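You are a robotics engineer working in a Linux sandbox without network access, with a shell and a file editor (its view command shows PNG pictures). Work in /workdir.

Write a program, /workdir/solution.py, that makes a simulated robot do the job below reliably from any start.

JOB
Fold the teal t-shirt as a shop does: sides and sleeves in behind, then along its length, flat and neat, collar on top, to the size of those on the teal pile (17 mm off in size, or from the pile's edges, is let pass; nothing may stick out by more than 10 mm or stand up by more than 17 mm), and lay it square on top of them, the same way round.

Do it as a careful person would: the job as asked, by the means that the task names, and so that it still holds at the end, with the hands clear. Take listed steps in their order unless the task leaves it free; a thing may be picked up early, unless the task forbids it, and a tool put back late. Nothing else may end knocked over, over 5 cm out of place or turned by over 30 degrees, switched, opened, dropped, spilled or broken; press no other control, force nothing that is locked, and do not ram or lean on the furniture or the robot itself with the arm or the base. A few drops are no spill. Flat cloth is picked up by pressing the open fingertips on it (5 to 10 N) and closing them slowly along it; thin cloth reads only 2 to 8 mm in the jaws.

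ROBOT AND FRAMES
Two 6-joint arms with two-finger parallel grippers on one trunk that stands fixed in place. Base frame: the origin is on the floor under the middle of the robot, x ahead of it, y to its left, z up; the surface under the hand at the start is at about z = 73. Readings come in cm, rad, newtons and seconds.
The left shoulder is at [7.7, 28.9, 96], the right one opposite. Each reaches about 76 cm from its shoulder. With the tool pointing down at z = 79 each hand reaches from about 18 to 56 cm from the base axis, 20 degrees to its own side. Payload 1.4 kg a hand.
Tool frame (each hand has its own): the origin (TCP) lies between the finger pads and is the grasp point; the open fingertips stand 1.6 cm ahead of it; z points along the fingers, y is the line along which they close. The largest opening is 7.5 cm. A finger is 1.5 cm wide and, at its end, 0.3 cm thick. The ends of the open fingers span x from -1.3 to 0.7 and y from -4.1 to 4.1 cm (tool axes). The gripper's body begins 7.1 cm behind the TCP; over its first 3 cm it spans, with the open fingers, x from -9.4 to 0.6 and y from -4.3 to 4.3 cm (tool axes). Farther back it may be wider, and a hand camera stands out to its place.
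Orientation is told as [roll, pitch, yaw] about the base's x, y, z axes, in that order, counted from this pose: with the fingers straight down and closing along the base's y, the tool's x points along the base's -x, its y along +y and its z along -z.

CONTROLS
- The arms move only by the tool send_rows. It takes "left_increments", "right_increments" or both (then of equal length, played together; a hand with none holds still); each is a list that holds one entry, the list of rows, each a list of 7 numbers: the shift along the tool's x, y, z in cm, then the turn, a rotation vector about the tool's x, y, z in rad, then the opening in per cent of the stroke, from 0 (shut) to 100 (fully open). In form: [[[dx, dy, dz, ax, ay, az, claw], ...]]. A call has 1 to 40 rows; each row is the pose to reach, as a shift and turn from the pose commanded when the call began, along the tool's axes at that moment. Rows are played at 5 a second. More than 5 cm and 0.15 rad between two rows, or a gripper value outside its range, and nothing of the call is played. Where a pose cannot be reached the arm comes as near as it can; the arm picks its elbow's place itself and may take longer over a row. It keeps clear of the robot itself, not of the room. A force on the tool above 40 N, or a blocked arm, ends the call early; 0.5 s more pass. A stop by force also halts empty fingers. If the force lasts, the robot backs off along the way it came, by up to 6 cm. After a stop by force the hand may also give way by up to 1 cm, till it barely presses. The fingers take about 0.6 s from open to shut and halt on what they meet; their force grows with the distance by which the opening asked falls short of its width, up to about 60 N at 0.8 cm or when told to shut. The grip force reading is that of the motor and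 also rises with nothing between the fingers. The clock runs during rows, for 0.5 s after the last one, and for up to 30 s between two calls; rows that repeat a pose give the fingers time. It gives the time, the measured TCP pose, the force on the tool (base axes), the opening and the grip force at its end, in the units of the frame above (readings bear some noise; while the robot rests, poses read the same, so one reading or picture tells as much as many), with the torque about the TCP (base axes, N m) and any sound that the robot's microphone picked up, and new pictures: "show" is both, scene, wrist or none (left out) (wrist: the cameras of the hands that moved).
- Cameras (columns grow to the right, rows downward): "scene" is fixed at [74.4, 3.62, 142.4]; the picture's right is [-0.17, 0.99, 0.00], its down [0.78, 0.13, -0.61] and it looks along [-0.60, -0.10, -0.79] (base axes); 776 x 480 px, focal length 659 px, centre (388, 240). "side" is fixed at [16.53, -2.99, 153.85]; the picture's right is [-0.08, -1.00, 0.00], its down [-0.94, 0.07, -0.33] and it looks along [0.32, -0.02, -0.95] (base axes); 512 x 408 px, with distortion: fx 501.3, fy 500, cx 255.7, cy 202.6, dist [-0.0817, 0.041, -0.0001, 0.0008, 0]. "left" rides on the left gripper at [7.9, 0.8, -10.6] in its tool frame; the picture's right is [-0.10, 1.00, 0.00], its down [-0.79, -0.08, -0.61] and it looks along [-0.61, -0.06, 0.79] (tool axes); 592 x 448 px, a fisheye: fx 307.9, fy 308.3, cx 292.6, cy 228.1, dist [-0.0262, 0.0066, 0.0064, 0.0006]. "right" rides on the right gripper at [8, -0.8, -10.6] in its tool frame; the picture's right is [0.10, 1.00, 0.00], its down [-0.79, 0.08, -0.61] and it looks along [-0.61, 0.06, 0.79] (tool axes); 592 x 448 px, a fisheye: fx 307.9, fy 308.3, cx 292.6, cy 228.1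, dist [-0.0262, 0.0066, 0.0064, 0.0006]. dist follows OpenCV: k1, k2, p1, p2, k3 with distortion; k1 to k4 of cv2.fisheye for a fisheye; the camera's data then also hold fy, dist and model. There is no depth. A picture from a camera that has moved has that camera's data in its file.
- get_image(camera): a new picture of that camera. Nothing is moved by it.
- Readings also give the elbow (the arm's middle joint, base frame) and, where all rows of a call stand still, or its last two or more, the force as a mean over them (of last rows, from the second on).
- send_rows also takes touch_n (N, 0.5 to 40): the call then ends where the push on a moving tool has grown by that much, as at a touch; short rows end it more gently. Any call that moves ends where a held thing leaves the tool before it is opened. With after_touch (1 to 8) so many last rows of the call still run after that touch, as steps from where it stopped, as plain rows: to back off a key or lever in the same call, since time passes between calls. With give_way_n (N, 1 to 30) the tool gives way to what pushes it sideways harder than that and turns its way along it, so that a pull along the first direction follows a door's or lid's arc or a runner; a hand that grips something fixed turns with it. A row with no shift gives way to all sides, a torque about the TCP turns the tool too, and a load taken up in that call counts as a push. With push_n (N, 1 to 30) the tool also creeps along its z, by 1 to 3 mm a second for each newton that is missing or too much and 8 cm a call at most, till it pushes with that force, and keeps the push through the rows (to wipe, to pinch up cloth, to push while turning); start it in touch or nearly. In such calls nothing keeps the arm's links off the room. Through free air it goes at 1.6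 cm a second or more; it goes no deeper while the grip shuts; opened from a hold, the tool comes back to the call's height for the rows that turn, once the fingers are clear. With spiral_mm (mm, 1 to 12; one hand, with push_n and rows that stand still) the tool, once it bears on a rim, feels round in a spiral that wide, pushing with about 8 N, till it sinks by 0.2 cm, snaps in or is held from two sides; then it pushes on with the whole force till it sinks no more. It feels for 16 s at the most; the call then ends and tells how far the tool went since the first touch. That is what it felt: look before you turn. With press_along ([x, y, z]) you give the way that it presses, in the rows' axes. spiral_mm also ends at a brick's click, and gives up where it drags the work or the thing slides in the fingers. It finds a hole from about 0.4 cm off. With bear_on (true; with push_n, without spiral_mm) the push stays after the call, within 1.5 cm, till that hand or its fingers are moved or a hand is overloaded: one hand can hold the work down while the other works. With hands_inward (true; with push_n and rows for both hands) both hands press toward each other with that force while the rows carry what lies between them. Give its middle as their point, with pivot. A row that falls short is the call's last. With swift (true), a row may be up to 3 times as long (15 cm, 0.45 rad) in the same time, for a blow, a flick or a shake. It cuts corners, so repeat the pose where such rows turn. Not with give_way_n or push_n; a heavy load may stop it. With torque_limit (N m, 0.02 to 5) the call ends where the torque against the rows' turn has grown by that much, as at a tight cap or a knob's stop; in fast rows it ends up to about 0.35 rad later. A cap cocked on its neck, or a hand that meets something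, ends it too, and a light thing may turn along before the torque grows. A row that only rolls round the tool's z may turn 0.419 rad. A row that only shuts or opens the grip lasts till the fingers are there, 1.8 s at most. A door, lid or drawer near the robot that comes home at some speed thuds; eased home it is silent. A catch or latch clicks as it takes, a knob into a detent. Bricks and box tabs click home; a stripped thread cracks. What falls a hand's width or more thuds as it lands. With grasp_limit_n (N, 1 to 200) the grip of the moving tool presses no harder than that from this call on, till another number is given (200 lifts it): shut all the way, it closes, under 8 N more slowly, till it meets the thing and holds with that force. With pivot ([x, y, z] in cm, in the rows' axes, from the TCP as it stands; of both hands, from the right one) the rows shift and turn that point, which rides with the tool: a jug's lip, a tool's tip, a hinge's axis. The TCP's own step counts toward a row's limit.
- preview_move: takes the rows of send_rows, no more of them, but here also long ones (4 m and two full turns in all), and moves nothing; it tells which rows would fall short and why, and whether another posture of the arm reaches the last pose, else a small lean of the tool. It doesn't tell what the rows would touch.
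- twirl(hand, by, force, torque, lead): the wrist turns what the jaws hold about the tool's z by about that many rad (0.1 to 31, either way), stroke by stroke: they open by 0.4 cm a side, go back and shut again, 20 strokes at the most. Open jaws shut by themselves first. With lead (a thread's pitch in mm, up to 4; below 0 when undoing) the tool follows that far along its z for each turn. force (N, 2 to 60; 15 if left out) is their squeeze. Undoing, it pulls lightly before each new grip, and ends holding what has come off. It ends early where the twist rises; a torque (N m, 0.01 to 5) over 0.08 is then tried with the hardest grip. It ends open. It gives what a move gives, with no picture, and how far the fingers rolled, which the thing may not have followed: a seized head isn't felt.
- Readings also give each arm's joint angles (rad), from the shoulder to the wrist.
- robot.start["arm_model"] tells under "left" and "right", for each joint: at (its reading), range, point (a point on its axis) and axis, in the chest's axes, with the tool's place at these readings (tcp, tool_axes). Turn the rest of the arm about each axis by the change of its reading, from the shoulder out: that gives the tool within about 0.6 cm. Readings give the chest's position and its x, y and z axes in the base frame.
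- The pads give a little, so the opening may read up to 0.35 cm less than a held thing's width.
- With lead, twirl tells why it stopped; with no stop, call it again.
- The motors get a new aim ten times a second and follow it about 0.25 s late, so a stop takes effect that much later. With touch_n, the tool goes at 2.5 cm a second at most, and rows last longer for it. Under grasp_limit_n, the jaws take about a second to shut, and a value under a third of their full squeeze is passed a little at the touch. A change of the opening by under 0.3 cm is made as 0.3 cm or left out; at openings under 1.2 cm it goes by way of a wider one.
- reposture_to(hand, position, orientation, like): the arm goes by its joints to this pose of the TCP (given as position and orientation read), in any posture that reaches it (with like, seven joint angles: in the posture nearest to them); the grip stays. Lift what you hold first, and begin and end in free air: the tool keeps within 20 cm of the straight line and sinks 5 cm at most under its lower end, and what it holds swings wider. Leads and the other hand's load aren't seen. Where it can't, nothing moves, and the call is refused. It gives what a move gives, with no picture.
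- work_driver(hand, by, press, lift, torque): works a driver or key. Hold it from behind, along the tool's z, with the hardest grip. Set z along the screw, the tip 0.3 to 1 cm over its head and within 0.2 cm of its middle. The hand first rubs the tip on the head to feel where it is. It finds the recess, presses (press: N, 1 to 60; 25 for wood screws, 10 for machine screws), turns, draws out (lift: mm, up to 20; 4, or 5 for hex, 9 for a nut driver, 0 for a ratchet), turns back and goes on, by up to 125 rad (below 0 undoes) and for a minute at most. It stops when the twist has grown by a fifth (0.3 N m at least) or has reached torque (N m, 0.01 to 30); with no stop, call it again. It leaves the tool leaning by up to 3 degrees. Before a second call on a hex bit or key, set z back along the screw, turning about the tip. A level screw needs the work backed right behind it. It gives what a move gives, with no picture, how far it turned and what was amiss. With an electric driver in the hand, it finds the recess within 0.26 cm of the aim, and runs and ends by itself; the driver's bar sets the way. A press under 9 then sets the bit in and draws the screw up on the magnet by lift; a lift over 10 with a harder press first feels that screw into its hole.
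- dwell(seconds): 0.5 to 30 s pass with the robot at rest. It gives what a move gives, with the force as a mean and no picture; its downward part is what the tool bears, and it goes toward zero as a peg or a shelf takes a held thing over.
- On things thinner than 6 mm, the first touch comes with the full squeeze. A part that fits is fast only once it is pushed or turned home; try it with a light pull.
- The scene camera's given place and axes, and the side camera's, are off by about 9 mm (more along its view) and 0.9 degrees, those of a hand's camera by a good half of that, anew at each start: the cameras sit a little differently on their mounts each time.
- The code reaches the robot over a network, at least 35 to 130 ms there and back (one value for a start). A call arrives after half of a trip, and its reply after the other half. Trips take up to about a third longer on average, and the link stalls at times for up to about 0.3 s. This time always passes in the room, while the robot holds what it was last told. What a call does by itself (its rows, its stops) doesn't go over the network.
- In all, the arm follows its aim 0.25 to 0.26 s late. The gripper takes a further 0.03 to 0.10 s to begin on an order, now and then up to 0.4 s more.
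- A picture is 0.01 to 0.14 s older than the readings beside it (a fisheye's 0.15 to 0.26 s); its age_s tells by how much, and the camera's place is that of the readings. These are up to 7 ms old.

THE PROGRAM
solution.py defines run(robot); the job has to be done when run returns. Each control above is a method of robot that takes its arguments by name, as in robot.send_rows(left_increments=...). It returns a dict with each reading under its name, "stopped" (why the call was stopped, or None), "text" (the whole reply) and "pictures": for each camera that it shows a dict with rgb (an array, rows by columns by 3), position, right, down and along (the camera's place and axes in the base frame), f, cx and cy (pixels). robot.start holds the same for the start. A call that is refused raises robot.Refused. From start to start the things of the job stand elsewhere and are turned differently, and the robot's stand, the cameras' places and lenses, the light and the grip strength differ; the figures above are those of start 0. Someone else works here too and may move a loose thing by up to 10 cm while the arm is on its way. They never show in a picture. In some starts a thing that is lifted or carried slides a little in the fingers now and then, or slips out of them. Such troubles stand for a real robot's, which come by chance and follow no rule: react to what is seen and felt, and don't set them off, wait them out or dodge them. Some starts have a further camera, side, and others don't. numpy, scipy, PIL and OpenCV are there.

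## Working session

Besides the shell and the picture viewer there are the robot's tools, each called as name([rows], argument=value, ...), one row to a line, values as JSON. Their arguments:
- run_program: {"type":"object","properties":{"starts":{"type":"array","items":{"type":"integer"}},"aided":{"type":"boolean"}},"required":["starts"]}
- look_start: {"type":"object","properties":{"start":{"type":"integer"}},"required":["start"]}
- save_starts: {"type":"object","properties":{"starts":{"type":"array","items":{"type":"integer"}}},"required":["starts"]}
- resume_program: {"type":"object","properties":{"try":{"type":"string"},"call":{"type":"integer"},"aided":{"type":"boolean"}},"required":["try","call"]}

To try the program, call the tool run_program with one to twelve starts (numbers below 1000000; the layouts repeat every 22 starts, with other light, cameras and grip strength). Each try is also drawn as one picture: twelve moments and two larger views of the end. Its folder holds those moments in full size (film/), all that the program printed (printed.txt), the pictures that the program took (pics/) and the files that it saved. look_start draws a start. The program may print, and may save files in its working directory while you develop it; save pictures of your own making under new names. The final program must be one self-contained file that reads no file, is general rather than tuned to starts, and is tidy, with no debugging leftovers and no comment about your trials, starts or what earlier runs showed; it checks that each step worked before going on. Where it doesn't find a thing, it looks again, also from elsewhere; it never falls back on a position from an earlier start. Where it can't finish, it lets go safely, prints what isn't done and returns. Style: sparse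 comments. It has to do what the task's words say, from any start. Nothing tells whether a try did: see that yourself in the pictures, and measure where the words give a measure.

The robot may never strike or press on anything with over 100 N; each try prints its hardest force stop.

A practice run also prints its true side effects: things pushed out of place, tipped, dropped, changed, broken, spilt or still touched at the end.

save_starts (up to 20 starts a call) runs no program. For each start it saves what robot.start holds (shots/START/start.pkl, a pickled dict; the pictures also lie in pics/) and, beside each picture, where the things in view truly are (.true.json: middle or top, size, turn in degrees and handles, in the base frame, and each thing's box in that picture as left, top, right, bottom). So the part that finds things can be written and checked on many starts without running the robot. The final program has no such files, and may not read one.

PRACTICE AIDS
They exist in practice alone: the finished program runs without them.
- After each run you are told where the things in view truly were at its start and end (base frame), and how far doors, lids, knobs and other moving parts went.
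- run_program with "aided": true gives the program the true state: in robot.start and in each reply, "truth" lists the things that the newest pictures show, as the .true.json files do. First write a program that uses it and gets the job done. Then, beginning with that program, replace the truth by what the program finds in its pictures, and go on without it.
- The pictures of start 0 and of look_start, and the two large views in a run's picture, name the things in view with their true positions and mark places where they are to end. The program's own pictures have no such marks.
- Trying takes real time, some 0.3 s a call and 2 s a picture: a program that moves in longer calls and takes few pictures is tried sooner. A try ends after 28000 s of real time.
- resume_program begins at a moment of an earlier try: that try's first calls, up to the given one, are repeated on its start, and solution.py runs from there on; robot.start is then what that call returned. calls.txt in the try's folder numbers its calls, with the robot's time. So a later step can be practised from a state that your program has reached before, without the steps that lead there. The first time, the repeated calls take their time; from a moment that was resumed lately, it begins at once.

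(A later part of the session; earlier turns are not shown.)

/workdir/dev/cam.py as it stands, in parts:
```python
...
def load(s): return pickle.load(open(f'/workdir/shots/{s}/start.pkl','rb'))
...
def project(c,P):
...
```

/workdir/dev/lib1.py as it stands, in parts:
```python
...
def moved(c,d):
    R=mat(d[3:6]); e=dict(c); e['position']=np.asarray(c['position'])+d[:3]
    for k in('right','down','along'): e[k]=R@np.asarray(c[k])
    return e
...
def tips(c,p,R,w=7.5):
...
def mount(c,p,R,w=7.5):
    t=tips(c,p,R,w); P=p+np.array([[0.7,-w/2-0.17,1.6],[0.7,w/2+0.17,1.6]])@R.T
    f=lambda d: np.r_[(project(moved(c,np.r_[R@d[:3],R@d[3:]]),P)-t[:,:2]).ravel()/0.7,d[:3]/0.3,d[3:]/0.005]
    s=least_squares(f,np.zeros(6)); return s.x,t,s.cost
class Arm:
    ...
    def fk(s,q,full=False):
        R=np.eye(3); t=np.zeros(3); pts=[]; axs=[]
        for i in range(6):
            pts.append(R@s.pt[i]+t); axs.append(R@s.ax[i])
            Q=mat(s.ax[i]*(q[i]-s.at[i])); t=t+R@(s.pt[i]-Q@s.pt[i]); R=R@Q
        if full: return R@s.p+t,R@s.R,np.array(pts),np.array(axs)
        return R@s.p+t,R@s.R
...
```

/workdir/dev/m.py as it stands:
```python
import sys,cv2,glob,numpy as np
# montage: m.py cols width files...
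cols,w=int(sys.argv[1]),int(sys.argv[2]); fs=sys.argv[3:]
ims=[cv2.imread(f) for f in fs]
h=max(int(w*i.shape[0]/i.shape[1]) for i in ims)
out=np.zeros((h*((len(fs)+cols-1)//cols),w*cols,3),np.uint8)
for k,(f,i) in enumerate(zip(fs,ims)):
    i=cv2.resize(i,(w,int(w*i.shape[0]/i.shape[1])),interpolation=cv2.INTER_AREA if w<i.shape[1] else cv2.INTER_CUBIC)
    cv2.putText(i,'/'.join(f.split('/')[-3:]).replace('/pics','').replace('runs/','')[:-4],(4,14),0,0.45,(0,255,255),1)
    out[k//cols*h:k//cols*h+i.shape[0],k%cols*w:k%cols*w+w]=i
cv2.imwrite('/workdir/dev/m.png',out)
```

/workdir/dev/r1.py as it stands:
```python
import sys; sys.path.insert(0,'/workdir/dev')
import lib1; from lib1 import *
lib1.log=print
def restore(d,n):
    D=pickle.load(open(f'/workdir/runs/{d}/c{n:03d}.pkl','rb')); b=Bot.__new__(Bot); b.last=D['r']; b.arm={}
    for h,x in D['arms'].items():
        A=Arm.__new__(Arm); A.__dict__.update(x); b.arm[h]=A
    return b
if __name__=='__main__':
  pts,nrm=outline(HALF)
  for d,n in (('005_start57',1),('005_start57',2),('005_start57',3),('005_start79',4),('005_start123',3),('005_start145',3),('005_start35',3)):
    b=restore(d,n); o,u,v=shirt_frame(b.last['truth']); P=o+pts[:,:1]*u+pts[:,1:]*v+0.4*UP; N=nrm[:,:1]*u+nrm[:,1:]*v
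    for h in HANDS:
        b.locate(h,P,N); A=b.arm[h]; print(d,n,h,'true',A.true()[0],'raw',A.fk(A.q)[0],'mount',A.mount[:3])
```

```bash
cd /workdir; cut -c1-700 runs/006_start9/log.txt | head -40; for s in 31 53 75 97 119; do paste - - < <(tail -n +2 runs/006_start$s/log.txt) | cut -c1-170 | sed 's/  */ /g'; done | head -160
```

```text
variant 0
19 0 0 right hand would fall short: row 2, 4 (row 2: the arm would meet the robot's body; short by 0.9 cm and 0.0 rad; no clear posture reaches the last pose from here; it does with the tool turned by [-0.192, 0.157, 0.087] rad about the base axes) | ['stopped', 'text', 'right hand would fall short', 'truth', 'pictures']
19 10 0 right hand would fall short: row 4 (row 4: the arm would meet the robot's body; short by 0.5 cm and 0.017 rad; no clear posture reaches the last pose from here; it does with the tool turned by [-0.262, -0.017, 0.035] rad about the base axes) | ['stopped', 'text', 'right hand would fall short', 'truth', 'pictures']
19 20 0 left hand would fall short: row 3, 4 (row 3: the arm would meet the other arm; short by 13.9 cm and 0.052 rad; another posture of the arm reaches the last pose)
right hand would fall short: row 2 (row 2: joint 4 at its end (1 is at the shoulder); short by 3.7 cm and 0.0 rad; another posture of the arm reaches the last pose) | ['stopped', 'text', 'left hand would fall short', 'right hand would fall short', 'truth', 'pictures']
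19 10 15 right hand would fall short: row 2, 4 (row 2: the arm would meet the robot's body; short by 0.5 cm and 0.0 rad; no clear posture reaches the last pose from here; it does with the tool turned by [-0.262, -0.017, 0.035] rad about the base axes) | ['stopped', 'text', 'right hand would fall short', 'truth', 'pictures']
19 10 30 right hand would fall short: row 2, 3, 4 (row 2: the arm would meet the robot's body; short by 2.3 cm and 0.0 rad; no clear posture reaches the last pose from here; it does with the tool turned by [-0.262, -0.017, 0.035] rad about the base axes) | ['stopped', 'text', 'right hand would fall short', 'truth', 'pictures']
22 0 0 right hand would fall short: row 2, 4 (row 2: the arm would meet the robot's body; short by 0.9 cm and 0.0 rad; no clear posture reaches the last pose from here; it does with the tool turned by [-0.192, 0.157, 0.087] rad about the base axes) | ['stopped', 'text', 'right hand would fall short', 'truth', 'pictures']
22 10 0 every row is in reach | ['stopped', 'text', 'every row is in reach', 'truth', 'pictures']
22 20 0 left hand would fall short: row 3, 4 (row 3: the arm would meet the other arm; short by 14.4 cm and 0.052 rad; another posture of the arm reaches the last pose)
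right hand would fall short: row 1, 2, 3 (row 1: joint 4 at its end (1 is at the shoulder); short by 2.8 cm and 0.035 rad; another posture of the arm reaches the last pose) | ['stopped', 'text', 'left hand would fall short', 'right hand would fall short', 'truth', 'pictures']
22 10 15 every row is in reach | ['stopped', 'text', 'every row is in reach', 'truth', 'pictures']
22 10 30 every row is in reach | ['stopped', 'text', 'every row is in reach', 'truth', 'pictures']
25 0 0 every row is in reach | ['stopped', 'text', 'every row is in reach', 'truth', 'pictures']
25 10 0 right hand would fall short: row 1, 2, 3 (row 1: joint 4 at its end (1 is at the shoulder); short by 2.2 cm and 0.017 rad; another posture of the arm reaches the last pose) | ['stopped', 'text', 'right hand would fall short', 'truth', 'pictures']
25 20 0 left hand would fall short: row 3 (row 3: the arm would meet the other arm; short by 10.3 cm and 0.035 rad; another posture of the arm reaches the last pose)
right hand would fall short: row 1, 2, 3, 4 (row 1: joint 4 at its end (1 is at the shoulder); short by 4.9 cm and 0.07 rad; another posture of the arm reaches the last pose) | ['stopped', 'text', 'left hand would fall short', 'right hand would fall short', 'truth', 'pictures']
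25 10 15 every row is in reach | ['stopped', 'text', 'every row is in reach', 'truth', 'pictures']
25 10 30 every row is in reach | ['stopped', 'text', 'every row is in reach', 'truth', 'pictures']
28 0 0 left hand would fall short: row 3, 4 (row 3: the arm would meet the other arm; short by 3.0 cm and 0.017 rad; another posture of the arm reaches the last pose)
right hand would fall short: row 1, 2 (row 1: the arm can't take that pose from this posture; short by 1.7 cm and 0.0 rad; another posture of the arm reaches the last pose) | ['stopped', 'text', 'left hand would fall short', 'right hand would fall short', 'truth', 'pictures']
28 10 0 left hand would fall short: row 3, 4 (row 3: the arm can't take that pose from this posture; short by 1.6 cm and 0.0 rad; another posture of the arm reaches the last pose)
right hand would fall short: row 1, 2, 3 (row 1: joint 4 at its end (1 is at the shoulder); short by 4.3 cm and 0.017 rad; another posture of the arm reaches the last pose) | ['stopped', 'text', 'left hand would fall short', 'right hand would fall short', 'truth', 'pictures']
28 20 0 left hand would fall short: row 3, 4 (row 3: the arm can't take that pose from this posture; short by 1.6 cm and 0.0 rad; another posture of the arm reaches the last pose)
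right hand would fall short: row 1, 2, 3, 4 (row 1: joint 4 at its end (1 is at the shoulder); short by 7.2 cm and 0.105 rad; another posture of the arm reaches the last pose) | ['stopped', 'text', 'left hand would fall short', 'right hand would fall short', 'truth', 'pictures']
28 10 15 left hand would fall short: row 3, 4 (row 3: the arm can't take that pose from this posture; short by 1.6 cm and 0.0 rad; another posture of the arm reaches the last pose) | ['stopped', 'text', 'left hand would fall short', 'truth', 'pictures']
28 10 30 left hand would fall short: row 3, 4 (row 3: the arm can't take that pose from this posture; short by 1.6 cm and 0.0 rad; another posture of the arm reaches the last pose) | ['stopped', 'text', 'left hand would fall short', 'truth', 'pictures']
#1 above (36, -22) 0 0 0 t=2.6 real=7 	 r [ 35.83 -22.16 76.18] err [-0.17 -0.16 0.18] [-0.7 0.6 -0.3] F [0.7, 0.3, 3.7] w 2.51 g 0.0
 T [[24.4, -6.3, 73.2], [23.9, 27.0, 73.2], [58.4, 36.1, 73.3], [59.2, -14.3, 73.3]] [67.6, 11.0, 73.2] top 73.8	#2 z 75 t=4.0 real=9 
 r [ 35.93 -22.19 75.01] err [-0.07 -0.19 0.01] [-0.4 0. -0.1] F [-0.4, 0.7, 3.5] w 2.51 g 0.0	#3 z 74.2 t=5.3 real=11 
 r [ 36.08 -22.04 74.26] err [ 0.08 -0.04 0.06] [ 0. -0.3 0.1] F [0.4, 0.9, 3.6] w 2.51 g 0.0	#4 z 73.8 t=6.5 real=13 
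 r [ 35.93 -21.94 73.77] err [-0.07 0.06 -0.03] [-0.1 -0. 0.3] F [0.5, 0.1, 3.9] w 2.51 g 0.1	#5 z 73.4 t=7.6 real=15 
 r [ 35.85 -22.08 73.26] err [-0.15 -0.08 -0.14] [-0.1 0.3 -0. ] F [1.1, 0.2, 3.8] w 2.51 g 0.0	#6 z 73 t=8.8 real=17 
 r [ 35.92 -21.97 73.04] err [-0.08 0.03 0.04] [-0.2 0.1 0.1] F [0.0, -0.3, 3.3] w 2.51 g 0.1	#7 z 72.5 t=10.0 real=19 
 r [ 35.87 -22.11 72.87] err [-0.13 -0.11 0.37] [-0.2 0.3 -0.1] F [-0.6, -0.5, 8.1] w 2.49 g 0.1	#8 z 72 t=11.1 real=20 
 r [ 35.9 -22.01 72.86] err [-0.1 -0.01 0.86] [-0.1 0.2 0.1] F [0.2, 0.5, 12.3] w 2.49 g 0.0	#9 z 71.2 t=12.5 real=22 
 r [ 35.9 -22. 72.79] err [-0.1 0. 1.59] [-0.1 0.2 -0. ] F [-1.7, -0.9, 17.7] w 2.49 g 0.1	#10 z 70.4 t=13.8 real=24 
 r [ 35.9 -22.06 72.7 ] err [-0.1 -0.06 2.3 ] [ 0.2 0.3 -0.1] F [-2.2, -0.9, 22.6] w 2.49 g 0.1	#11 up t=15.0 real=28 
 r [ 36.7 -21.83 79.34] err [0.7 0.17 0.34] [ 0.4 -1.8 0.1] F [-0.3, -0.8, -3.7] w 2.51 g 0.1	#12 above (30, -18) 15 0 0 t=16.6 real=32 
 r [ 29.58 -18.12 76. ] err [-0.42 -0.12 -0. ] [-0.6 0.6 0.3] F [0.1, -1.4, 3.2] w 2.51 g 0.0	 T [[24.4, -6.3, 73.2], [23.9, 27.0, 73.2], [58.4, 36.1, 73.3], [
#13 z 75 t=17.9 real=35 	 r [ 30.18 -17.94 74.96] err [ 0.18 0.06 -0.04] [ 0.1 -0.5 -0.1] F [-2.4, -1.3, 3.9] w 2.51 g 0.0
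#14 z 74.2 t=19.3 real=37 	 r [ 30.07 -17.99 74.3 ] err [0.07 0.01 0.1 ] [-0. -0.2 0. ] F [-1.3, -0.5, 3.4] w 2.51 g 0.1
#15 z 73.8 t=20.4 real=38 	 r [ 29.89 -18.11 73.76] err [-0.11 -0.11 -0.04] [-0.2 0.3 -0.1] F [-0.7, 0.3, 2.2] w 2.51 g 0.0
#16 z 73.4 t=21.6 real=40 	 r [ 30.07 -17.92 73.34] err [ 0.07 0.08 -0.06] [ 0.1 -0.2 0. ] F [-0.7, -0.3, 3.7] w 2.51 g 0.0
#17 z 73 t=22.7 real=43 	 r [ 30.09 -17.95 73.09] err [0.09 0.05 0.09] [ 0.1 -0.2 -0. ] F [0.8, -0.2, 6.9] w 2.51 g 0.2
#18 z 72.5 t=23.9 real=45 	 r [ 30.13 -17.93 73.07] err [0.13 0.07 0.57] [ 0.2 -0.3 -0. ] F [1.4, 1.0, 9.4] w 2.51 g 0.0
#19 z 72 t=25.1 real=47 	 r [ 30.19 -17.95 73.01] err [0.19 0.05 1.01] [ 0.1 -0.4 0. ] F [-1.1, -0.5, 12.6] w 2.49 g 0.0
#20 z 71.2 t=26.4 real=49 	 r [ 30.2 -17.88 72.91] err [0.2 0.12 1.71] [ 0.5 -0.2 -0. ] F [-2.4, -1.5, 18.5] w 2.49 g 0.1
#21 z 70.4 t=27.8 real=51 	 r [ 30.16 -17.89 72.83] err [0.16 0.11 2.43] [ 0.3 0.4 -0.1] F [-0.3, -2.1, 22.3] w 2.49 g 0.2
#22 up t=28.9 real=53 	 r [ 30.49 -17.87 79.18] err [0.49 0.13 0.18] [ 0.6 -1.4 0. ] F [-0.2, -1.1, -3.0] w 2.51 g 0.0
#23 above (30, -18) 25 0 0 t=30.3 real=57 	 r [ 29.41 -18.2 75.95] err [-0.59 -0.2 -0.05] [-0.7 1. 0.4] F [-3.8, 0.4, 2.0] w 2.51 g 0.0
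 T [[24.4, -6.3, 73.2], [23.9, 27.0, 73.2], [58.4, 36.1, 73.3], [59.2, -14.3, 73.3]] [67.6, 11.0, 73.2] top 73.8	#24 z 75 t=31.7 real=59 
 r [ 30.15 -17.96 74.99] err [ 0.15 0.04 -0.01] [ 0.1 -0.3 -0. ] F [-7.4, -0.3, 3.5] w 2.51 g 0.1	#25 z 74.2 t=33.0 real=60 
 r [ 30.29 -17.91 74.27] err [0.29 0.09 0.07] [ 0.3 -0.6 -0. ] F [-1.9, -0.2, 3.2] w 2.51 g 0.1	#26 z 73.8 t=34.2 real=62 
 r [ 30.01 -17.95 73.85] err [0.01 0.05 0.05] [ 0.1 -0.2 0.1] F [-0.1, 1.5, 4.0] w 2.51 g 0.0	#27 z 73.4 t=35.3 real=63 
 r [ 29.95 -18.06 73.28] err [-0.05 -0.06 -0.12] [-0.1 0. 0. ] F [-4.2, -0.2, 3.4] w 2.51 g 0.1	#28 z 73 t=36.5 real=65 
 r [ 29.87 -17.99 73.24] err [-0.13 0.01 0.24] [-0. 0.2 0.1] F [-6.9, -1.2, 5.8] w 2.51 g 0.0	#29 z 72.5 t=37.6 real=66 
 r [ 29.94 -18.06 73.19] err [-0.06 -0.06 0.69] [-0.2 0.4 0. ] F [-6.7, -2.0, 8.9] w 2.51 g 0.1	#30 z 72 t=38.8 real=68 
 r [ 29.87 -18.03 73.13] err [-0.13 -0.03 1.13] [-0.1 0.6 -0.1] F [-3.7, -1.5, 11.6] w 2.49 g 0.1	#31 z 71.2 t=40.1 real=70 
 r [ 29.95 -17.97 73.05] err [-0.05 0.03 1.85] [-0.1 1. -0.1] F [-1.9, -1.5, 14.6] w 2.49 g 0.1	#32 z 70.4 t=41.5 real=71 
 r [ 29.91 -17.96 72.96] err [-0.09 0.04 2.56] [ 0. 1.3 -0.3] F [-1.3, -1.8, 17.7] w 2.49 g 0.0	#33 up t=42.6 real=73 
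 r [ 30.47 -17.68 78.75] err [ 0.47 0.32 -0.25] [ 0.5 -0.9 0.1] F [0.1, -0.7, -3.4] w 2.51 g 0.1	
#1 above (52, -26) 0 0 0 t=3.7 real=9 	 r [ 51.69 -26.1 75.58] err [-0.31 -0.1 -0.42] [ 0.2 0.6 -0.1] F [3.4, 1.6, 0.7] w 2.51 g 0.1
 T [[24.4, -6.3, 73.2], [23.9, 27.0, 73.2], [58.4, 36.1, 73.3], [59.2, -14.3, 73.3]] [67.6, 11.0, 73.2] top 73.8	#2 z 75 t=5.1 real=12 
 r [ 52.09 -25.94 75.1 ] err [0.09 0.06 0.1 ] [ 0.1 -0.5 0.1] F [3.5, -0.7, 2.0] w 2.51 g 0.0	#3 z 74.2 t=6.5 real=14 
 r [ 51.97 -25.94 74.3 ] err [-0.03 0.06 0.1 ] [ 0.1 -0.1 0. ] F [-5.5, -0.7, 2.7] w 2.51 g 0.0	#4 z 73.8 t=7.7 real=16 
 r [ 51.84 -26.06 73.77] err [-0.16 -0.06 -0.03] [0.1 0.3 0. ] F [-14.0, -1.7, 1.9] w 2.51 g 0.1	#5 z 73.4 t=8.9 real=18 
 r [ 51.95 -25.9 73.41] err [-0.05 0.1 0.01] [0.1 0.1 0.1] F [-14.6, -1.1, 3.1] w 2.51 g 0.0	#6 z 73 t=10.1 real=20 
 r [ 52.65 -25.96 73.22] err [0.65 0.04 0.22] [-0. -1.4 0. ] F [1.9, 0.5, 2.0] w 2.51 g 0.0	#7 z 72.5 t=11.3 real=22 
 r [ 52.51 -26. 72.96] err [ 0.51 -0. 0.46] [ 0.2 -1. 0. ] F [11.5, 0.5, 5.4] w 2.51 g 0.0	#8 z 72 t=12.5 real=24 
 r [ 52.56 -25.9 72.85] err [0.56 0.1 0.85] [ 0.2 -1.1 0. ] F [10.1, 0.9, 8.3] w 2.51 g 0.1	#9 z 71.2 t=13.9 real=26 
 r [ 52.52 -25.94 72.8 ] err [0.52 0.06 1.6 ] [ 0.1 -1.1 0. ] F [7.1, 1.3, 10.5] w 2.51 g 0.1	#10 z 70.4 t=15.3 real=28 
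 r [ 52.47 -26.03 72.67] err [ 0.47 -0.03 2.27] [ 0.1 -0.9 -0.1] F [-6.6, -1.7, 12.9] w 2.51 g 0.1	#11 up t=16.5 real=30 
 r [ 52.66 -25.93 78.9 ] err [ 0.66 0.07 -0.1 ] [ 0.1 -1.2 0. ] F [-0.1, -0.4, -2.2] w 2.51 g 0.0	#12 above (54, -26) -20 0 0 t=18.3 real=36 
 r [ 53.66 -26.01 75.98] err [-0.34 -0.01 -0.02] [0.3 0.1 0.1] F [-0.3, 0.1, 3.1] w 2.51 g 0.1	 T [[24.4, -6.3, 73.2], [23.9, 27.0, 73.2], [58.4, 36.1, 73.3], [59.
#13 z 75 t=19.7 real=39 	 r [ 53.53 -26.03 74.75] err [-0.47 -0.03 -0.25] [-0. 0.7 0.1] F [-5.2, -0.5, 2.9] w 2.51 g 0.0
#14 z 74.2 t=21.1 real=41 	 r [ 53.7 -26.01 74.06] err [-0.3 -0.01 -0.14] [0. 0.4 0.1] F [-6.3, -1.2, 3.3] w 2.51 g 0.1
#15 z 73.8 t=22.3 real=43 	 r [ 54.01 -25.99 73.81] err [0.01 0.01 0.01] [ 0.1 -0.2 0.1] F [-7.0, -1.6, 3.5] w 2.51 g 0.1
#16 z 73.4 t=23.5 real=44 	 r [ 53.9 -26.02 73.43] err [-0.1 -0.02 0.03] [-0. 0.1 0.1] F [-9.2, -2.5, 2.9] w 2.51 g 0.0
#17 z 73 t=24.7 real=47 	 r [ 54.01 -25.96 73.29] err [0.01 0.04 0.29] [-0. 0.1 0.1] F [-12.2, -2.1, 4.5] w 2.51 g 0.0
#18 z 72.5 t=25.9 real=49 	 r [ 54. -26.01 73.2 ] err [-0. -0.01 0.7 ] [-0. 0.2 0.1] F [-1.7, -0.5, 7.8] w 2.48 g 0.0
#19 z 72 t=27.1 real=50 	 r [ 54. -26.01 73.2 ] err [-0. -0.01 1.2 ] [-0. 0.2 0.1] F [1.0, -1.4, 11.8] w 2.48 g 0.1
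#20 z 71.2 t=28.5 real=52 	 r [ 54.01 -26.01 73.1 ] err [ 0.01 -0.01 1.9 ] [-0. 0.1 0.1] F [1.4, 0.2, 16.5] w 2.48 g 0.1
#21 z 70.4 t=29.9 real=54 	 r [ 54.04 -26. 73.06] err [ 0.04 -0. 2.66] [-0. 0.1 0.1] F [-0.9, -1.5, 18.9] w 2.48 g 0.1
#22 up t=31.1 real=57 	 r [ 54.69 -25.85 79.55] err [0.69 0.15 0.55] [ 0.4 -1.7 -0.5] F [-1.2, -0.8, -2.3] w 2.51 g 0.1
#23 above (56, -26) -35 0 0 t=32.6 real=61 	 r [ 55.66 -25.89 75.85] err [-0.34 0.11 -0.15] [ 0.1 0.5 -0. ] F [0.9, -0.3, 3.6] w 2.51 g 0.1
 T [[24.4, -6.3, 73.2], [23.9, 27.0, 73.2], [58.4, 36.1, 73.3], [59.2, -14.3, 73.3]] [67.6, 11.0, 73.2] top 73.8	#24 z 75 t=34.1 real=62 
 r [ 56.1 -26.04 75.12] err [ 0.1 -0.04 0.12] [-0.1 -0.3 0.2] F [-2.2, -0.7, 3.8] w 2.51 g 0.0	#25 z 74.2 t=35.5 real=64 
 r [ 56.06 -25.95 74.28] err [0.06 0.05 0.08] [-0.2 -0.2 0.1] F [0.1, -1.4, 3.7] w 2.51 g 0.1	#26 z 73.8 t=36.6 real=66 
 r [ 56.04 -26.06 73.81] err [ 0.04 -0.06 0.01] [-0.1 -0. -0.1] F [0.2, 0.3, 3.6] w 2.51 g 0.0	#27 z 73.4 t=37.8 real=67 
 r [ 56.15 -26.05 73.59] err [ 0.15 -0.05 0.19] [-0.1 -0.3 -0.1] F [0.8, -0.7, 6.1] w 2.51 g 0.0	#28 z 73 t=39.0 real=69 
 r [ 56.16 -25.95 73.6 ] err [0.16 0.05 0.6 ] [-0. -0.3 0. ] F [-1.1, -0.9, 8.8] w 2.48 g 0.0	#29 z 72.5 t=40.2 real=71 
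 r [ 56.08 -25.96 73.47] err [0.08 0.04 0.97] [-0.1 -0.2 0. ] F [-3.8, -0.9, 11.3] w 2.48 g 0.0	#30 z 72 t=41.4 real=72 
 r [ 56.09 -26.02 73.39] err [ 0.09 -0.02 1.39] [ 0. -0.2 -0. ] F [-2.9, 0.1, 13.4] w 2.48 g 0.2	#31 z 71.2 t=42.8 real=74 
 r [ 56.12 -26.02 73.33] err [ 0.12 -0.02 2.13] [ 0. -0.3 -0. ] F [-7.8, -0.8, 19.1] w 2.48 g 0.2	#32 z 70.4 t=44.2 real=76 
 r [ 56.16 -25.95 73.35] err [0.16 0.05 2.95] [-0. -0.4 0. ] F [-14.9, -2.1, 22.8] w 2.48 g 0.0	#33 up t=45.4 real=78 
 r [ 57. -26.04 79.75] err [ 1. -0.04 0.75] [ 0.2 -2.1 -0.1] F [-0.4, 0.4, -2.7] w 2.51 g 0.2	
#1 above (38, -22) 0 20 0 t=2.4 real=7 	 r [ 37.73 -21.95 76.04] err [-0.27 0.05 0.04] [0.3 0.3 0.1] F [0.7, 1.9, 2.1] w 2.49 g 0.1
 T [[24.4, -6.3, 73.2], [23.9, 27.0, 73.2], [58.4, 36.1, 73.3], [59.2, -14.3, 73.3]] [67.6, 11.0, 73.2] top 73.8	#2 z 75 t=3.8 real=9 
 r [ 38.06 -21.89 74.98] err [ 0.06 0.11 -0.02] [ 0.3 -0.3 0. ] F [-2.6, 0.5, 3.2] w 2.49 g 0.1	#3 z 74.2 t=5.1 real=11 
 r [ 38.08 -21.94 74.1 ] err [ 0.08 0.06 -0.1 ] [ 0.1 -0.2 0. ] F [-1.5, 1.6, 2.9] w 2.49 g 0.1	#4 z 73.8 t=6.3 real=13 
 r [ 37.91 -22.08 73.7 ] err [-0.09 -0.08 -0.1 ] [-0.1 0.3 -0.1] F [-1.4, 0.8, 2.6] w 2.49 g 0.1	#5 z 73.4 t=7.4 real=14 
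 r [ 38.13 -21.92 73.51] err [0.13 0.08 0.11] [ 0.1 -0.3 0. ] F [-0.6, 0.5, 3.1] w 2.49 g 0.0	#6 z 73 t=8.6 real=17 
 r [ 38.19 -21.9 73.31] err [0.19 0.1 0.31] [ 0.2 -0.4 0. ] F [0.9, 1.8, 7.0] w 2.48 g 0.0	#7 z 72.5 t=9.7 real=19 
 r [ 38.21 -21.89 73.27] err [0.21 0.11 0.77] [ 0.2 -0.5 0. ] F [-2.2, 0.1, 11.0] w 2.48 g 0.0	#8 z 72 t=10.9 real=21 
 r [ 38.22 -21.89 73.19] err [0.22 0.11 1.19] [ 0.2 -0.5 0. ] F [-3.6, -0.6, 14.1] w 2.48 g 0.1	#9 z 71.2 t=12.2 real=23 
 r [ 38.21 -21.93 73.13] err [0.21 0.07 1.93] [ 0.1 -0.5 0. ] F [-4.3, -0.3, 16.5] w 2.46 g 0.0	#10 z 70.4 t=13.6 real=24 
 r [ 38.17 -21.91 73.06] err [0.17 0.09 2.66] [ 0.1 -0. 0.1] F [-3.0, 0.8, 20.2] w 2.44 g 0.1	#11 up t=14.7 real=27 
 r [ 38.6 -21.78 78.89] err [ 0.6 0.22 -0.11] [ 0.4 -1.3 0.1] F [-0.7, -0.4, -2.7] w 2.49 g 0.1	#12 above (38, -22) 0 -20 0 t=17.1 real=33 
 r [ 37.55 -22.17 75.84] err [-0.45 -0.17 -0.16] [-0.5 0.7 -0.2] F [1.0, 0.6, 2.8] w 2.49 g 0.0	 T [[24.4, -6.3, 73.2], [23.9, 27.0, 73.2], [58.4, 36.1, 73.3], [5
#13 z 75 t=18.5 real=35 	 r [ 37.99 -22.02 74.97] err [-0.01 -0.02 -0.03] [-0.1 -0.2 0.1] F [-4.5, 1.1, 3.8] w 2.49 g 0.0
#14 z 74.2 t=19.8 real=38 	 r [ 38.06 -22.09 74.2 ] err [ 0.06 -0.09 0. ] [-0.1 -0.3 0.1] F [-2.7, 0.1, 4.0] w 2.49 g 0.1
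#15 z 73.8 t=21.0 real=40 	 r [ 38.2 -21.97 73.72] err [ 0.2 0.03 -0.08] [-0. -0.6 0.1] F [-4.1, 0.3, 3.7] w 2.49 g 0.1
#16 z 73.4 t=22.1 real=42 	 r [ 38.04 -21.98 73.5 ] err [0.04 0.02 0.1 ] [-0. -0.2 0.1] F [-6.0, -0.2, 5.8] w 2.48 g 0.0
#17 z 73 t=23.3 real=44 	 r [ 38.16 -22.05 73.48] err [ 0.16 -0.05 0.48] [ 0.1 -0.3 -0.2] F [-7.4, 0.2, 8.5] w 2.48 g 0.1
#18 z 72.5 t=24.4 real=46 	 r [ 38.05 -21.93 73.38] err [0.05 0.07 0.88] [ 0.1 -0.2 0.1] F [-3.8, -0.3, 13.0] w 2.48 g 0.0
#19 z 72 t=25.6 real=48 	 r [ 38. -21.93 73.32] err [0. 0.07 1.32] [ 0.1 -0.1 0.1] F [-4.8, -1.5, 15.5] w 2.46 g 0.2
#20 z 71.2 t=26.9 real=50 	 r [ 38.08 -21.95 73.31] err [0.08 0.05 2.11] [ 0.8 0.3 -0.3] F [-5.4, -2.9, 20.4] w 2.44 g 0.1
#21 up t=28.1 real=52 	 r [ 38.58 -21.77 79.04] err [0.58 0.23 0.04] [ 0.3 -1.4 0.2] F [-0.5, -0.7, -4.1] w 2.49 g 0.0
#22 above (38, -22) 0 -35 0 t=29.6 real=57 	 r [ 37.62 -22.08 75.8 ] err [-0.38 -0.08 -0.2 ] [-0.6 0.8 -0.3] F [0.8, 1.3, 2.6] w 2.49 g 0.1
 T [[24.4, -6.3, 73.2], [23.9, 27.0, 73.2], [58.4, 36.1, 73.3], [59.2, -14.3, 73.3]] [67.6, 11.0, 73.2] top 73.8	#23 z 75 t=31.0 real=58 
 r [ 37.94 -22.02 74.91] err [-0.06 -0.02 -0.09] [-0.2 -0.1 -0.1] F [-5.2, 1.6, 3.7] w 2.49 g 0.1	#24 z 74.2 t=32.3 real=60 
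 r [ 38.01 -22.02 74.27] err [ 0.01 -0.02 0.07] [-0. -0.4 0.5] F [-5.5, 2.4, 3.9] w 2.49 g 0.1	#25 z 73.8 t=33.5 real=62 
 r [ 38. -22.06 73.85] err [ 0. -0.06 0.05] [-0. 0. 0.1] F [-6.3, 2.5, 4.9] w 2.48 g 0.0	#26 z 73.4 t=34.6 real=63 
 r [ 37.93 -21.98 73.83] err [-0.07 0.02 0.43] [-0. 0.2 -0. ] F [-2.5, -1.4, 6.2] w 2.48 g 0.1	#27 z 73 t=35.8 real=65 
 r [ 37.91 -21.92 73.79] err [-0.09 0.08 0.79] [ 0.6 0.4 -0.4] F [-5.0, -0.8, 9.4] w 2.48 g 0.1	#28 z 72.5 t=36.9 real=67 
 r [ 37.89 -21.87 73.76] err [-0.11 0.13 1.26] [ 0.6 0.5 -0.2] F [-8.2, -0.5, 12.2] w 2.44 g 0.2	#29 z 72 t=38.1 real=68 
 r [ 37.94 -21.9 73.73] err [-0.06 0.1 1.73] [ 0.8 0.5 -0.3] F [-8.9, -1.6, 15.1] w 2.44 g 0.0	#30 z 71.2 t=39.4 real=70 
 r [ 37.9 -21.84 73.65] err [-0.1 0.16 2.45] [ 1.4 0.9 -0.5] F [-6.5, -3.8, 19.9] w 2.44 g 0.0	#31 z 70.4 t=40.8 real=72 
 r [ 37.93 -21.94 73.58] err [-0.07 0.06 3.18] [ 2.4 1.4 -1.2] F [-6.8, -6.7, 24.3] w 2.42 g 0.0	#32 up t=41.9 real=74 
 r [ 38.56 -21.76 79.18] err [0.56 0.24 0.18] [ 0.1 -1.5 0.7] F [-1.0, 0.7, -4.4] w 2.49 g 0.1	
#1 above (38, -22) 0 0 60 t=3.0 real=8 	 r [ 37.82 -22.6 75.73] err [-0.18 -0.6 -0.27] [-0.6 0.6 -0.2] F [0.1, 1.2, 3.0] w 2.51 g 0.2
 T [[24.4, -6.3, 73.2], [23.9, 27.0, 73.2], [58.4, 36.1, 73.3], [59.2, -14.3, 73.3]] [67.6, 11.0, 73.2] top 73.8	#2 z 75 t=4.5 real=11 
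 r [ 37.91 -22.31 74.92] err [-0.09 -0.31 -0.08] [-0.2 -0. -0. ] F [0.8, -1.1, 3.3] w 2.51 g 0.1	#3 z 74.2 t=5.9 real=13 
 r [ 37.79 -22.18 74.05] err [-0.21 -0.18 -0.15] [-0.3 0.4 -0. ] F [-3.4, -2.6, 3.4] w 2.51 g 0.0	#4 z 73.8 t=7.1 real=15 
 r [ 37.94 -22. 73.77] err [-0.06 0. -0.03] [-0. 0. -0.2] F [-4.0, -2.3, 2.2] w 2.51 g 0.0	#5 z 73.4 t=8.3 real=16 
 r [ 37.97 -21.96 73.43] err [-0.03 0.04 0.03] [-0. 0. -0.] F [-4.4, -2.3, 3.0] w 2.51 g 0.0	#6 z 73 t=9.6 real=19 
 r [ 38.06 -21.96 72.94] err [ 0.06 0.04 -0.06] [ 0. -0.1 -0.1] F [-3.3, -1.1, 3.1] w 2.51 g 0.0	#7 z 72.5 t=10.8 real=20 
 r [ 38.26 -21.89 72.84] err [0.26 0.11 0.34] [ 0.2 -0.5 -0.1] F [1.2, 0.7, 7.4] w 2.51 g 0.1	#8 z 72 t=12.0 real=22 
 r [ 38.27 -21.9 72.77] err [0.27 0.1 0.77] [ 0.2 -0.5 0. ] F [-1.6, 0.0, 12.9] w 2.51 g 0.1	#9 z 71.2 t=13.4 real=24 
 r [ 38.31 -21.95 72.74] err [0.31 0.05 1.54] [ 0.2 -0.6 -0.1] F [-3.1, -0.5, 16.7] w 2.51 g 0.0	#10 z 70.4 t=14.9 real=27 
 r [ 38.3 -21.88 72.67] err [0.3 0.12 2.27] [ 0.1 -0.6 -0. ] F [-4.4, -1.7, 23.0] w 2.51 g 0.0	#11 up t=16.1 real=29 
 r [ 38.95 -21.58 79.36] err [0.95 0.42 0.36] [ 0.8 -1.8 0.1] F [-0.1, -0.9, -2.5] w 2.51 g 0.1	#12 above (38, -22) -20 0 0 t=19.1 real=37 
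 r [ 37.49 -21.94 75.73] err [-0.51 0.06 -0.27] [ 0. 1.1 -0.3] F [0.6, -0.1, 2.1] w 2.51 g 0.0	 T [[24.4, -6.3, 73.2], [23.9, 27.0, 73.2], [58.4, 36.1, 73.3], [
#13 z 75 t=20.6 real=39 	 r [ 37.97 -21.95 74.85] err [-0.03 0.05 -0.15] [ 0.1 0. -0. ] F [0.6, 2.0, 3.8] w 2.51 g 0.0
#14 z 74.2 t=22.0 real=42 	 r [ 37.83 -22.07 74.16] err [-0.17 -0.07 -0.04] [0. 0. 0.] F [-0.6, 1.6, 5.0] w 2.51 g 0.0
#15 z 73.8 t=23.2 real=44 	 r [ 37.72 -22.09 73.58] err [-0.28 -0.09 -0.22] [-0.1 0.4 0. ] F [-4.5, -0.2, 3.4] w 2.51 g 0.1
#16 z 73.4 t=24.4 real=45 	 r [ 37.79 -22.08 73.26] err [-0.21 -0.08 -0.14] [-0.1 0.4 0. ] F [-7.1, -1.3, 3.7] w 2.51 g 0.1
#17 z 73 t=25.7 real=48 	 r [ 37.83 -22.06 73.24] err [-0.17 -0.06 0.24] [-0.1 0.4 -0. ] F [-8.2, -1.7, 8.4] w 2.51 g 0.0
#18 z 72.5 t=26.9 real=49 	 r [ 37.79 -21.87 73.21] err [-0.21 0.13 0.71] [-0.1 0.4 0.3] F [-7.3, -1.8, 14.4] w 2.49 g 0.1
#19 z 72 t=28.1 real=51 	 r [ 37.75 -22.08 73.12] err [-0.25 -0.08 1.12] [-0.1 0.5 -0. ] F [-5.3, -0.3, 20.8] w 2.49 g 0.2
#20 up t=29.3 real=52 	 r [ 38.62 -21.85 79.35] err [0.62 0.15 0.35] [ 0.5 -1.9 -0. ] F [-0.5, -0.1, -4.8] w 2.51 g 0.1
#21 above (38, -22) -40 0 0 t=31.2 real=57 	 r [ 37.07 -22.22 75.26] err [-0.93 -0.22 -0.74] [-0.2 1.8 0.2] F [0.9, -0.3, 2.9] w 2.51 g 0.0
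 T [[24.4, -6.3, 73.2], [23.9, 27.0, 73.2], [58.4, 36.1, 73.3], [59.2, -14.3, 73.3]] [67.6, 11.0, 73.2] top 73.8	#22 z 75 t=32.6 real=59 
 r [ 37.85 -22.03 74.92] err [-0.15 -0.03 -0.08] [0.2 0.1 0. ] F [-2.2, -2.5, 4.8] w 2.51 g 0.0	#23 z 74.2 t=34.0 real=60 
 r [ 37.85 -22.03 74.16] err [-0.15 -0.03 -0.04] [0.2 0.2 0. ] F [-1.9, -2.9, 4.9] w 2.51 g 0.1	#24 z 73.8 t=35.3 real=61 
 r [ 37.64 -22.05 73.65] err [-0.36 -0.05 -0.15] [-0.1 0.7 0.1] F [-5.7, -4.5, 7.7] w 2.49 g 0.0	#25 z 73.4 t=36.5 real=63 
 r [ 37.64 -22.02 73.6 ] err [-0.36 -0.02 0.2 ] [-0.2 0.7 0.2] F [-9.9, -4.2, 17.3] w 2.49 g 0.0	#26 z 73 t=37.7 real=65 
 r [ 37.63 -22.09 73.51] err [-0.37 -0.09 0.51] [-0.2 0.8 0.1] F [-16.0, -5.6, 28.4] w 2.46 g 0.3	#27 up t=38.7 real=66 
 r [ 39.66 -21.49 80.61] err [1.66 0.51 1.61] [ 1.4 -4.2 -0. ] F [-0.2, -0.9, -3.7] w 2.51 g 0.0	
#1 above (30, -18) 5 0 0 t=2.4 real=7 	 r [ 29.58 -18.29 75.8 ] err [-0.42 -0.29 -0.2 ] [-0.4 0.4 -0.2] F [-1.0, 0.5, 3.0] w 2.52 g 0.1
 T [[24.4, -6.3, 73.2], [23.9, 27.0, 73.2], [58.4, 36.1, 73.3], [59.2, -14.3, 73.3]] [67.6, 11.0, 73.2] top 73.8	#2 z 75 t=3.8 real=9 
 r [ 30.01 -18.1 74.91] err [ 0.01 -0.1 -0.09] [-0.1 -0.3 0.4] F [-2.3, -0.4, 4.0] w 2.52 g 0.0	#3 z 74.2 t=5.2 real=13 
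 r [ 30.05 -18.05 74.14] err [ 0.05 -0.05 -0.06] [ 0.1 -0.2 0.1] F [-1.4, 0.4, 3.1] w 2.52 g 0.1	#4 z 73.8 t=6.3 real=15 
 r [ 29.84 -18.07 73.68] err [-0.16 -0.07 -0.12] [-0.1 0.3 0.2] F [-3.7, -1.5, 3.7] w 2.52 g 0.1	#5 z 73.4 t=7.5 real=16 
 r [ 29.99 -18.01 73.4 ] err [-0.01 -0.01 0. ] [-0. 0.1 0.2] F [-4.8, -2.2, 3.8] w 2.52 g 0.1	#6 z 73 t=8.7 real=19 
 r [ 30. -17.97 73.02] err [0. 0.03 0.02] [-0.1 0.1 -0.2] F [-0.2, -1.1, 5.2] w 2.51 g 0.0	#7 z 72.5 t=9.8 real=20 
 r [ 30.05 -17.96 72.98] err [0.05 0.04 0.48] [-0. -0. -0.2] F [2.0, 0.5, 9.5] w 2.51 g 0.2	#8 z 72 t=11.0 real=22 
 r [ 30.08 -18.01 72.91] err [ 0.08 -0.01 0.91] [-0. -0. -0.2] F [-0.7, -0.9, 14.7] w 2.51 g 0.0	#9 z 71.2 t=12.3 real=24 
 r [ 29.99 -17.93 72.81] err [-0.01 0.07 1.61] [0.3 0.2 0.3] F [-1.3, -1.0, 20.5] w 2.5 g 0.1	#10 up t=13.5 real=26 
 r [ 30.7 -17.78 79.05] err [0.7 0.22 0.05] [ 0.7 -1.5 0.1] F [-0.2, -0.5, -3.8] w 2.52 g 0.0	#11 above (30, -18) 10 0 0 t=14.8 real=32 
 r [ 29.65 -18.19 75.89] err [-0.35 -0.19 -0.11] [-0.7 0.5 0.2] F [0.3, 1.6, 2.9] w 2.52 g 0.0	 T [[24.4, -6.3, 73.2], [23.9, 27.0, 73.2], [58.4, 36.1, 73.3], [5
#12 z 75 t=16.2 real=35 	 r [ 30.33 -18.01 75.06] err [ 0.33 -0.01 0.06] [ 0.2 -0.7 -0.2] F [0.8, -0.2, 3.9] w 2.52 g 0.1
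#13 z 74.2 t=17.6 real=37 	 r [ 29.91 -18.02 74.11] err [-0.09 -0.02 -0.09] [-0.1 0.2 0. ] F [1.3, 0.1, 3.1] w 2.52 g 0.1
#14 z 73.8 t=18.7 real=38 	 r [ 29.78 -18.07 73.72] err [-0.22 -0.07 -0.08] [-0.2 0.5 0.1] F [-0.8, -1.4, 2.4] w 2.52 g 0.2
#15 z 73.4 t=19.9 real=39 	 r [ 30.07 -17.96 73.45] err [0.07 0.04 0.05] [ 0. -0.2 0. ] F [-0.7, -0.5, 3.4] w 2.52 g 0.1
#16 z 73 t=21.1 real=43 	 r [ 30.05 -17.99 73.05] err [0.05 0.01 0.05] [ 0.1 -0.3 -0. ] F [0.9, 0.5, 6.9] w 2.52 g 0.0
#17 z 72.5 t=22.2 real=44 	 r [ 30.06 -17.99 73.02] err [0.06 0.01 0.52] [ 0. -0.2 -0. ] F [-3.1, -0.8, 8.7] w 2.51 g 0.1
#18 z 72 t=23.4 real=46 	 r [ 30.08 -17.96 72.94] err [0.08 0.04 0.94] [ 0.1 -0.2 0.1] F [-4.0, -1.9, 14.2] w 2.5 g 0.0
#19 z 71.2 t=24.8 real=48 	 r [ 30.11 -17.92 72.88] err [0.11 0.08 1.68] [0.3 0.4 0.1] F [-2.9, -2.0, 17.0] w 2.5 g 0.1
#20 z 70.4 t=26.1 real=50 	 r [ 30.07 -17.94 72.83] err [0.07 0.06 2.43] [ 0.2 0.5 -0. ] F [-0.1, -1.6, 23.8] w 2.5 g 0.1
#21 up t=27.3 real=53 	 r [ 30.65 -17.76 79.08] err [0.65 0.24 0.08] [ 0.8 -1.5 -0.1] F [-1.3, -0.8, -3.6] w 2.52 g 0.0
#22 above (36, -22) -10 0 0 t=29.1 real=57 	 r [ 35.43 -22.06 75.83] err [-0.57 -0.06 -0.17] [-0.1 0.9 0.2] F [-1.2, 1.5, 3.5] w 2.52 g 0.1
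 T [[24.4, -6.3, 73.2], [23.9, 27.0, 73.2], [58.4, 36.1, 73.3], [59.2, -14.3, 73.3]] [67.6, 11.0, 73.2] top 73.8	#23 z 75 t=30.4 real=59 
 r [ 36.15 -21.9 75.06] err [0.15 0.1 0.06] [ 0.1 -0.4 0.1] F [-2.3, 0.8, 4.0] w 2.52 g 0.1	#24 z 74.2 t=31.8 real=60 
 r [ 36.05 -21.99 74.21] err [0.05 0.01 0.01] [ 0. -0.1 0. ] F [0.2, 2.0, 3.0] w 2.52 g 0.0	#25 z 73.8 t=33.0 real=62 
 r [ 35.83 -22.07 73.69] err [-0.17 -0.07 -0.11] [-0.1 0.3 0. ] F [-0.3, 0.7, 3.6] w 2.52 g 0.0	#26 z 73.4 t=34.1 real=63 
```

```bash
cd /workdir; cat > dev/k2.py <<'E'
import sys; sys.path.insert(0,'dev')
from lib1 import *
from cam import load
A=Arm('right',load(9)); X=[];Y=[];Z=[]
for s in (31,53,75,97,119):
    for d in pickle.load(open(f'runs/006_start{s}/D.pkl','rb')):
        p,R,pts,axs=A.fk(d['q'],True); p=p-R@TIP; r=d['r']
        J=np.vstack([np.cross(axs,(p-pts)/100).T,axs.T]); F=r.get('right_mean force',r['right_contact_force'])
        X.append(d['q']-d['cmd']); Y.append(J.T@np.r_[F,r['right_torque']]); Z.append(d['z'])
X=np.array(X);Y=np.array(Y)
for j in range(6):
    k,c=np.polyfit(X[:,j],Y[:,j],1); print(j,round(k,1),round(c,2),np.corrcoef(X[:,j],Y[:,j])[0,1].round(2),np.std(Y[:,j]-k*X[:,j]-c).round(2),np.degrees(X[:,j].std()).round(2))
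for s in (31,53,75,97,119):
    for d in pickle.load(open(f'runs/006_start{s}/D.pkl','rb')):
        if d['z']==72: p,R=A.fk(d['q']); print(d['pose'],'z',p[2].round(2),np.degrees(d['q']-d['cmd']).round(1),d['r']['right_mean force'])
E
python3 dev/k2.py; python3 dev/m.py 3 640 runs/006_start31/pics/00{1,2,3}_scene.png runs/006_start53/pics/00{1,2,3}_scene.png; ls runs/006_start31/pics | head -30
```

```text
0 50.9 -0.03 0.82 0.2 0.32
1 83.4 1.49 0.89 0.98 1.31
2 92.1 0.6 0.9 0.67 0.85
3 11.9 0.48 0.37 0.85 1.65
4 5.8 -0.11 0.33 0.24 0.81
5 8.1 0.0 0.72 0.08 0.59
((36, -22), 0, 0, 0) z 72.85 [ 0.1 -3.1 -1.   3.2  0.8 -0.1] [-0.48, -0.78, 11.95]
((30, -18), 15, 0, 0) z 73.01 [ 0.2 -3.4 -1.   2.9  0.1  0.4] [-0.93, -0.3, 12.55]
((30, -18), 25, 0, 0) z 73.13 [ 0.1 -3.1 -0.   3.6  0.2  0.1] [-4.59, -1.32, 11.36]
((52, -26), 0, 0, 0) z 72.85 [-0.1 -2.4 -2.   1.3 -0.5 -0.4] [6.58, 0.0, 7.94]
((54, -26), -20, 0, 0) z 73.2 [-0.3 -3.1 -1.8  3.6 -0.8 -1.1] [0.37, -0.74, 11.1]
((56, -26), -35, 0, 0) z 73.4 [ 0.2 -3.7 -1.2  3.4  0.6 -0.8] [-3.9, -0.27, 13.66]
((38, -22), 0, 20, 0) z 73.18 [ 0.4 -3.5 -1.2  2.9 -0.8  0.2] [-3.11, -0.15, 12.43]
((38, -22), 0, -20, 0) z 73.31 [ 0.1 -3.8 -0.6  3.7 -0.3 -0. ] [-4.51, -1.45, 14.99]
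((38, -22), 0, -35, 0) z 73.72 [-0.5 -4.1  0.3  4.6 -1.5  0.9] [-7.52, -2.13, 15.71]
((38, -22), 0, 0, 60) z 72.77 [-0.  -2.9 -1.2  2.3  0.8  0.7] [-0.15, 0.28, 11.67]
((38, -22), -20, 0, 0) z 73.12 [ 0.3 -4.1 -0.9  4.6 -0.8  0.1] [-6.05, -0.71, 19.65]
((30, -18), 5, 0, 0) z 72.91 [ 0.  -3.3 -1.3  3.3  0.8  0.8] [-0.55, -0.45, 14.09]
((30, -18), 10, 0, 0) z 72.94 [ 0.2 -3.4 -0.1  3.   0.8  0.4] [-3.62, -1.88, 13.02]
((36, -22), -10, 0, 0) z 72.95 [ 0.1 -3.4 -1.2  3.2 -0.4 -0.4] [-1.88, 0.0, 14.76]
000_left.json
000_left.png
000_right.json
000_right.png
000_scene.json
000_scene.png
000_side.json
000_side.png
001_right.json
001_right.png
001_scene.json
001_scene.png
014_right.json
014_right.png
014_scene.json
014_scene.png
027_right.json
027_right.png
027_scene.json
027_scene.png[ WARN:0@0.024] global loadsave.cpp:275 findDecoder imread_('runs/006_start31/pics/002_scene.png'): can't open/read file: check file path/integrity
[ WARN:0@0.024] global loadsave.cpp:275 findDecoder imread_('runs/006_start31/pics/003_scene.png'): can't open/read file: check file path/integrity
[ WARN:0@0.037] global loadsave.cpp:275 findDecoder imread_('runs/006_start53/pics/002_scene.png'): can't open/read file: check file path/integrity
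[ WARN:0@0.037] global loadsave.cpp:275 findDecoder imread_('runs/006_start53/pics/003_scene.png'): can't open/read file: check file path/integrity
Traceback (most recent call last):
  File "/workdir/dev/m.py", line 5, in <module>
    h=max(int(w*i.shape[0]/i.shape[1]) for i in ims)
  File "/workdir/dev/m.py", line 5, in <genexpr>
    h=max(int(w*i.shape[0]/i.shape[1]) for i in ims)
                ^^^^^^^
AttributeError: 'NoneType' object has no attribute 'shape'
```

```bash
cd /workdir; cat > dev/r5.py <<'E'
import sys; sys.path.insert(0,'dev')
from r1 import *
import glob
from cam import load
rows=[]
for d in ('005_start35','005_start57','005_start123','005_start145','006_start31','006_start53'):
    for f in sorted(glob.glob(f'runs/{d}/c*.pkl'))[:2]:
        b=restore(d,int(f[-7:-4]))
        for h in HANDS:
            if h not in b.last['pictures']: continue
            A=b.arm[h]; c=b.last['pictures'][h]; p,R=A.fk(A.q); p=p-R@TIP
            c2=moved(c,np.r_[R@A.mount[:3],R@A.mount[3:]]); w=A.width
            t=tips(c2,p,R,w); q=project(c2,p+np.array([[0.7,-w/2-0.17,1.6],[0.7,w/2+0.17,1.6]])@R.T)
            print(d,f[-7:-4],h,w,(t[:,:2]-q).ravel(),t[:,2],A.mount[:3], R.T@(np.array(c['position'])-p))
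E
python3 dev/r5.py; python3 - <<'E'
import cv2,pickle
D=pickle.load(open('/workdir/runs/005_start35/c003.pkl','rb'))['r']['pictures']['right']['rgb']
D2=pickle.load(open('/workdir/runs/006_start53/c023.pkl','rb'))['r']['pictures']['scene']['rgb']
import numpy as np
a=cv2.resize(D[150:350,180:420],None,fx=3,fy=3,interpolation=cv2.INTER_CUBIC)
cv2.imwrite('/workdir/dev/o.png',np.hstack([a,cv2.resize(D2,(970,600))])[...,::-1])
E
```

```text
005_start35 001 left 1.99 [ 14.07 -21.55  -0.45   2.87] [0.71 0.85] [ 0.13 -0.17 -0.19] [  7.93   0.8  -10.64]
005_start35 001 right 1.99 [ 4.65 -0.01  2.35  4.55] [0.82 0.9 ] [ 0.38  0.24 -0.04] [  7.98  -0.76 -10.57]
005_start35 002 left 1.99 [1.32 1.86 0.31 2.97] [0.75 0.73] [ 0.13 -0.17 -0.19] [  7.96   0.83 -10.65]
005_start35 002 right 1.99 [3.86 1.27 1.97 5.85] [0.82 0.86] [ 0.38  0.24 -0.04] [  7.96  -0.79 -10.55]
005_start57 001 left 3.0 [-0.26 -0.26 -3.85  0.5 ] [0.82 0.77] [-0.02 -0.08  0.01] [  8.03   0.78 -10.62]
005_start57 001 right 3.0 [4.54 0.36 0.05 4.02] [0.69 0.82] [-0.51 -0.16  0.66] [  7.96  -0.76 -10.55]
005_start57 002 left 3.0 [ 1.58 -6.18 -6.57 -4.08] [0.65 0.68] [-0.02 -0.08  0.01] [  8.03   0.8  -10.62]
005_start57 002 right 3.0 [13.78  1.6  -5.69 13.65] [0.7  0.73] [-0.51 -0.16  0.66] [  7.96  -0.71 -10.53]
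005_start123 001 left 4.0 [ 1.27  1.28  0.37 -0.07] [0.74 0.84] [ 0.15  0.34 -0.14] [  7.92   0.77 -10.6 ]
005_start123 001 right 3.98 [ 0.17  0.6  -0.29  2.74] [0.91 0.92] [ 0.14  0.38 -0.51] [  7.93  -0.76 -10.54]
005_start123 002 left 4.0 [ 4.08 -3.73  0.37 -1.13] [0.73 0.84] [ 0.15  0.34 -0.14] [  7.94   0.76 -10.62]
005_start123 002 right 3.98 [0.28 0.53 0.33 3.79] [0.9  0.83] [ 0.14  0.38 -0.51] [  7.93  -0.76 -10.54]
005_start145 001 left 2.21 [-0.09 -0.54  4.33 17.78] [0.8  0.77] [0.5  0.15 0.27] [  7.94   0.74 -10.62]
005_start145 001 right 2.21 [ 1.81 -0.04 -0.33  1.04] [0.81 0.79] [-0.19  0.34 -0.7 ] [  8.08  -0.8  -10.48]
005_start145 002 left 2.21 [ 2.63 -4.27 -3.63 -3.7 ] [0.79 0.8 ] [0.5  0.15 0.27] [  7.96   0.76 -10.62]
005_start145 002 right 2.21 [ 2.55  1.62 -3.95 -3.97] [0.82 0.74] [-0.19  0.34 -0.7 ] [  8.02  -0.79 -10.5 ]
006_start31 001 right 2.51 [ 0.64  2.31 -0.29  3.5 ] [0.85 0.95] [-0.58  0.11  0.24] [  7.92  -0.8  -10.52]
006_start31 012 right 2.51 [-0.1   2.71 -0.97  4.18] [0.76 0.9 ] [-0.58  0.11  0.24] [  7.89  -0.8  -10.52]
006_start53 001 right 2.51 [-0.52  1.48 -0.4   2.01] [0.89 0.95] [-0.29  0.24  0.05] [  8.    -0.81 -10.53]
006_start53 012 right 2.51 [-2.56  4.03 -1.71  3.24] [0.86 0.95] [-0.29  0.24  0.05] [  7.99  -0.85 -10.58]
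```

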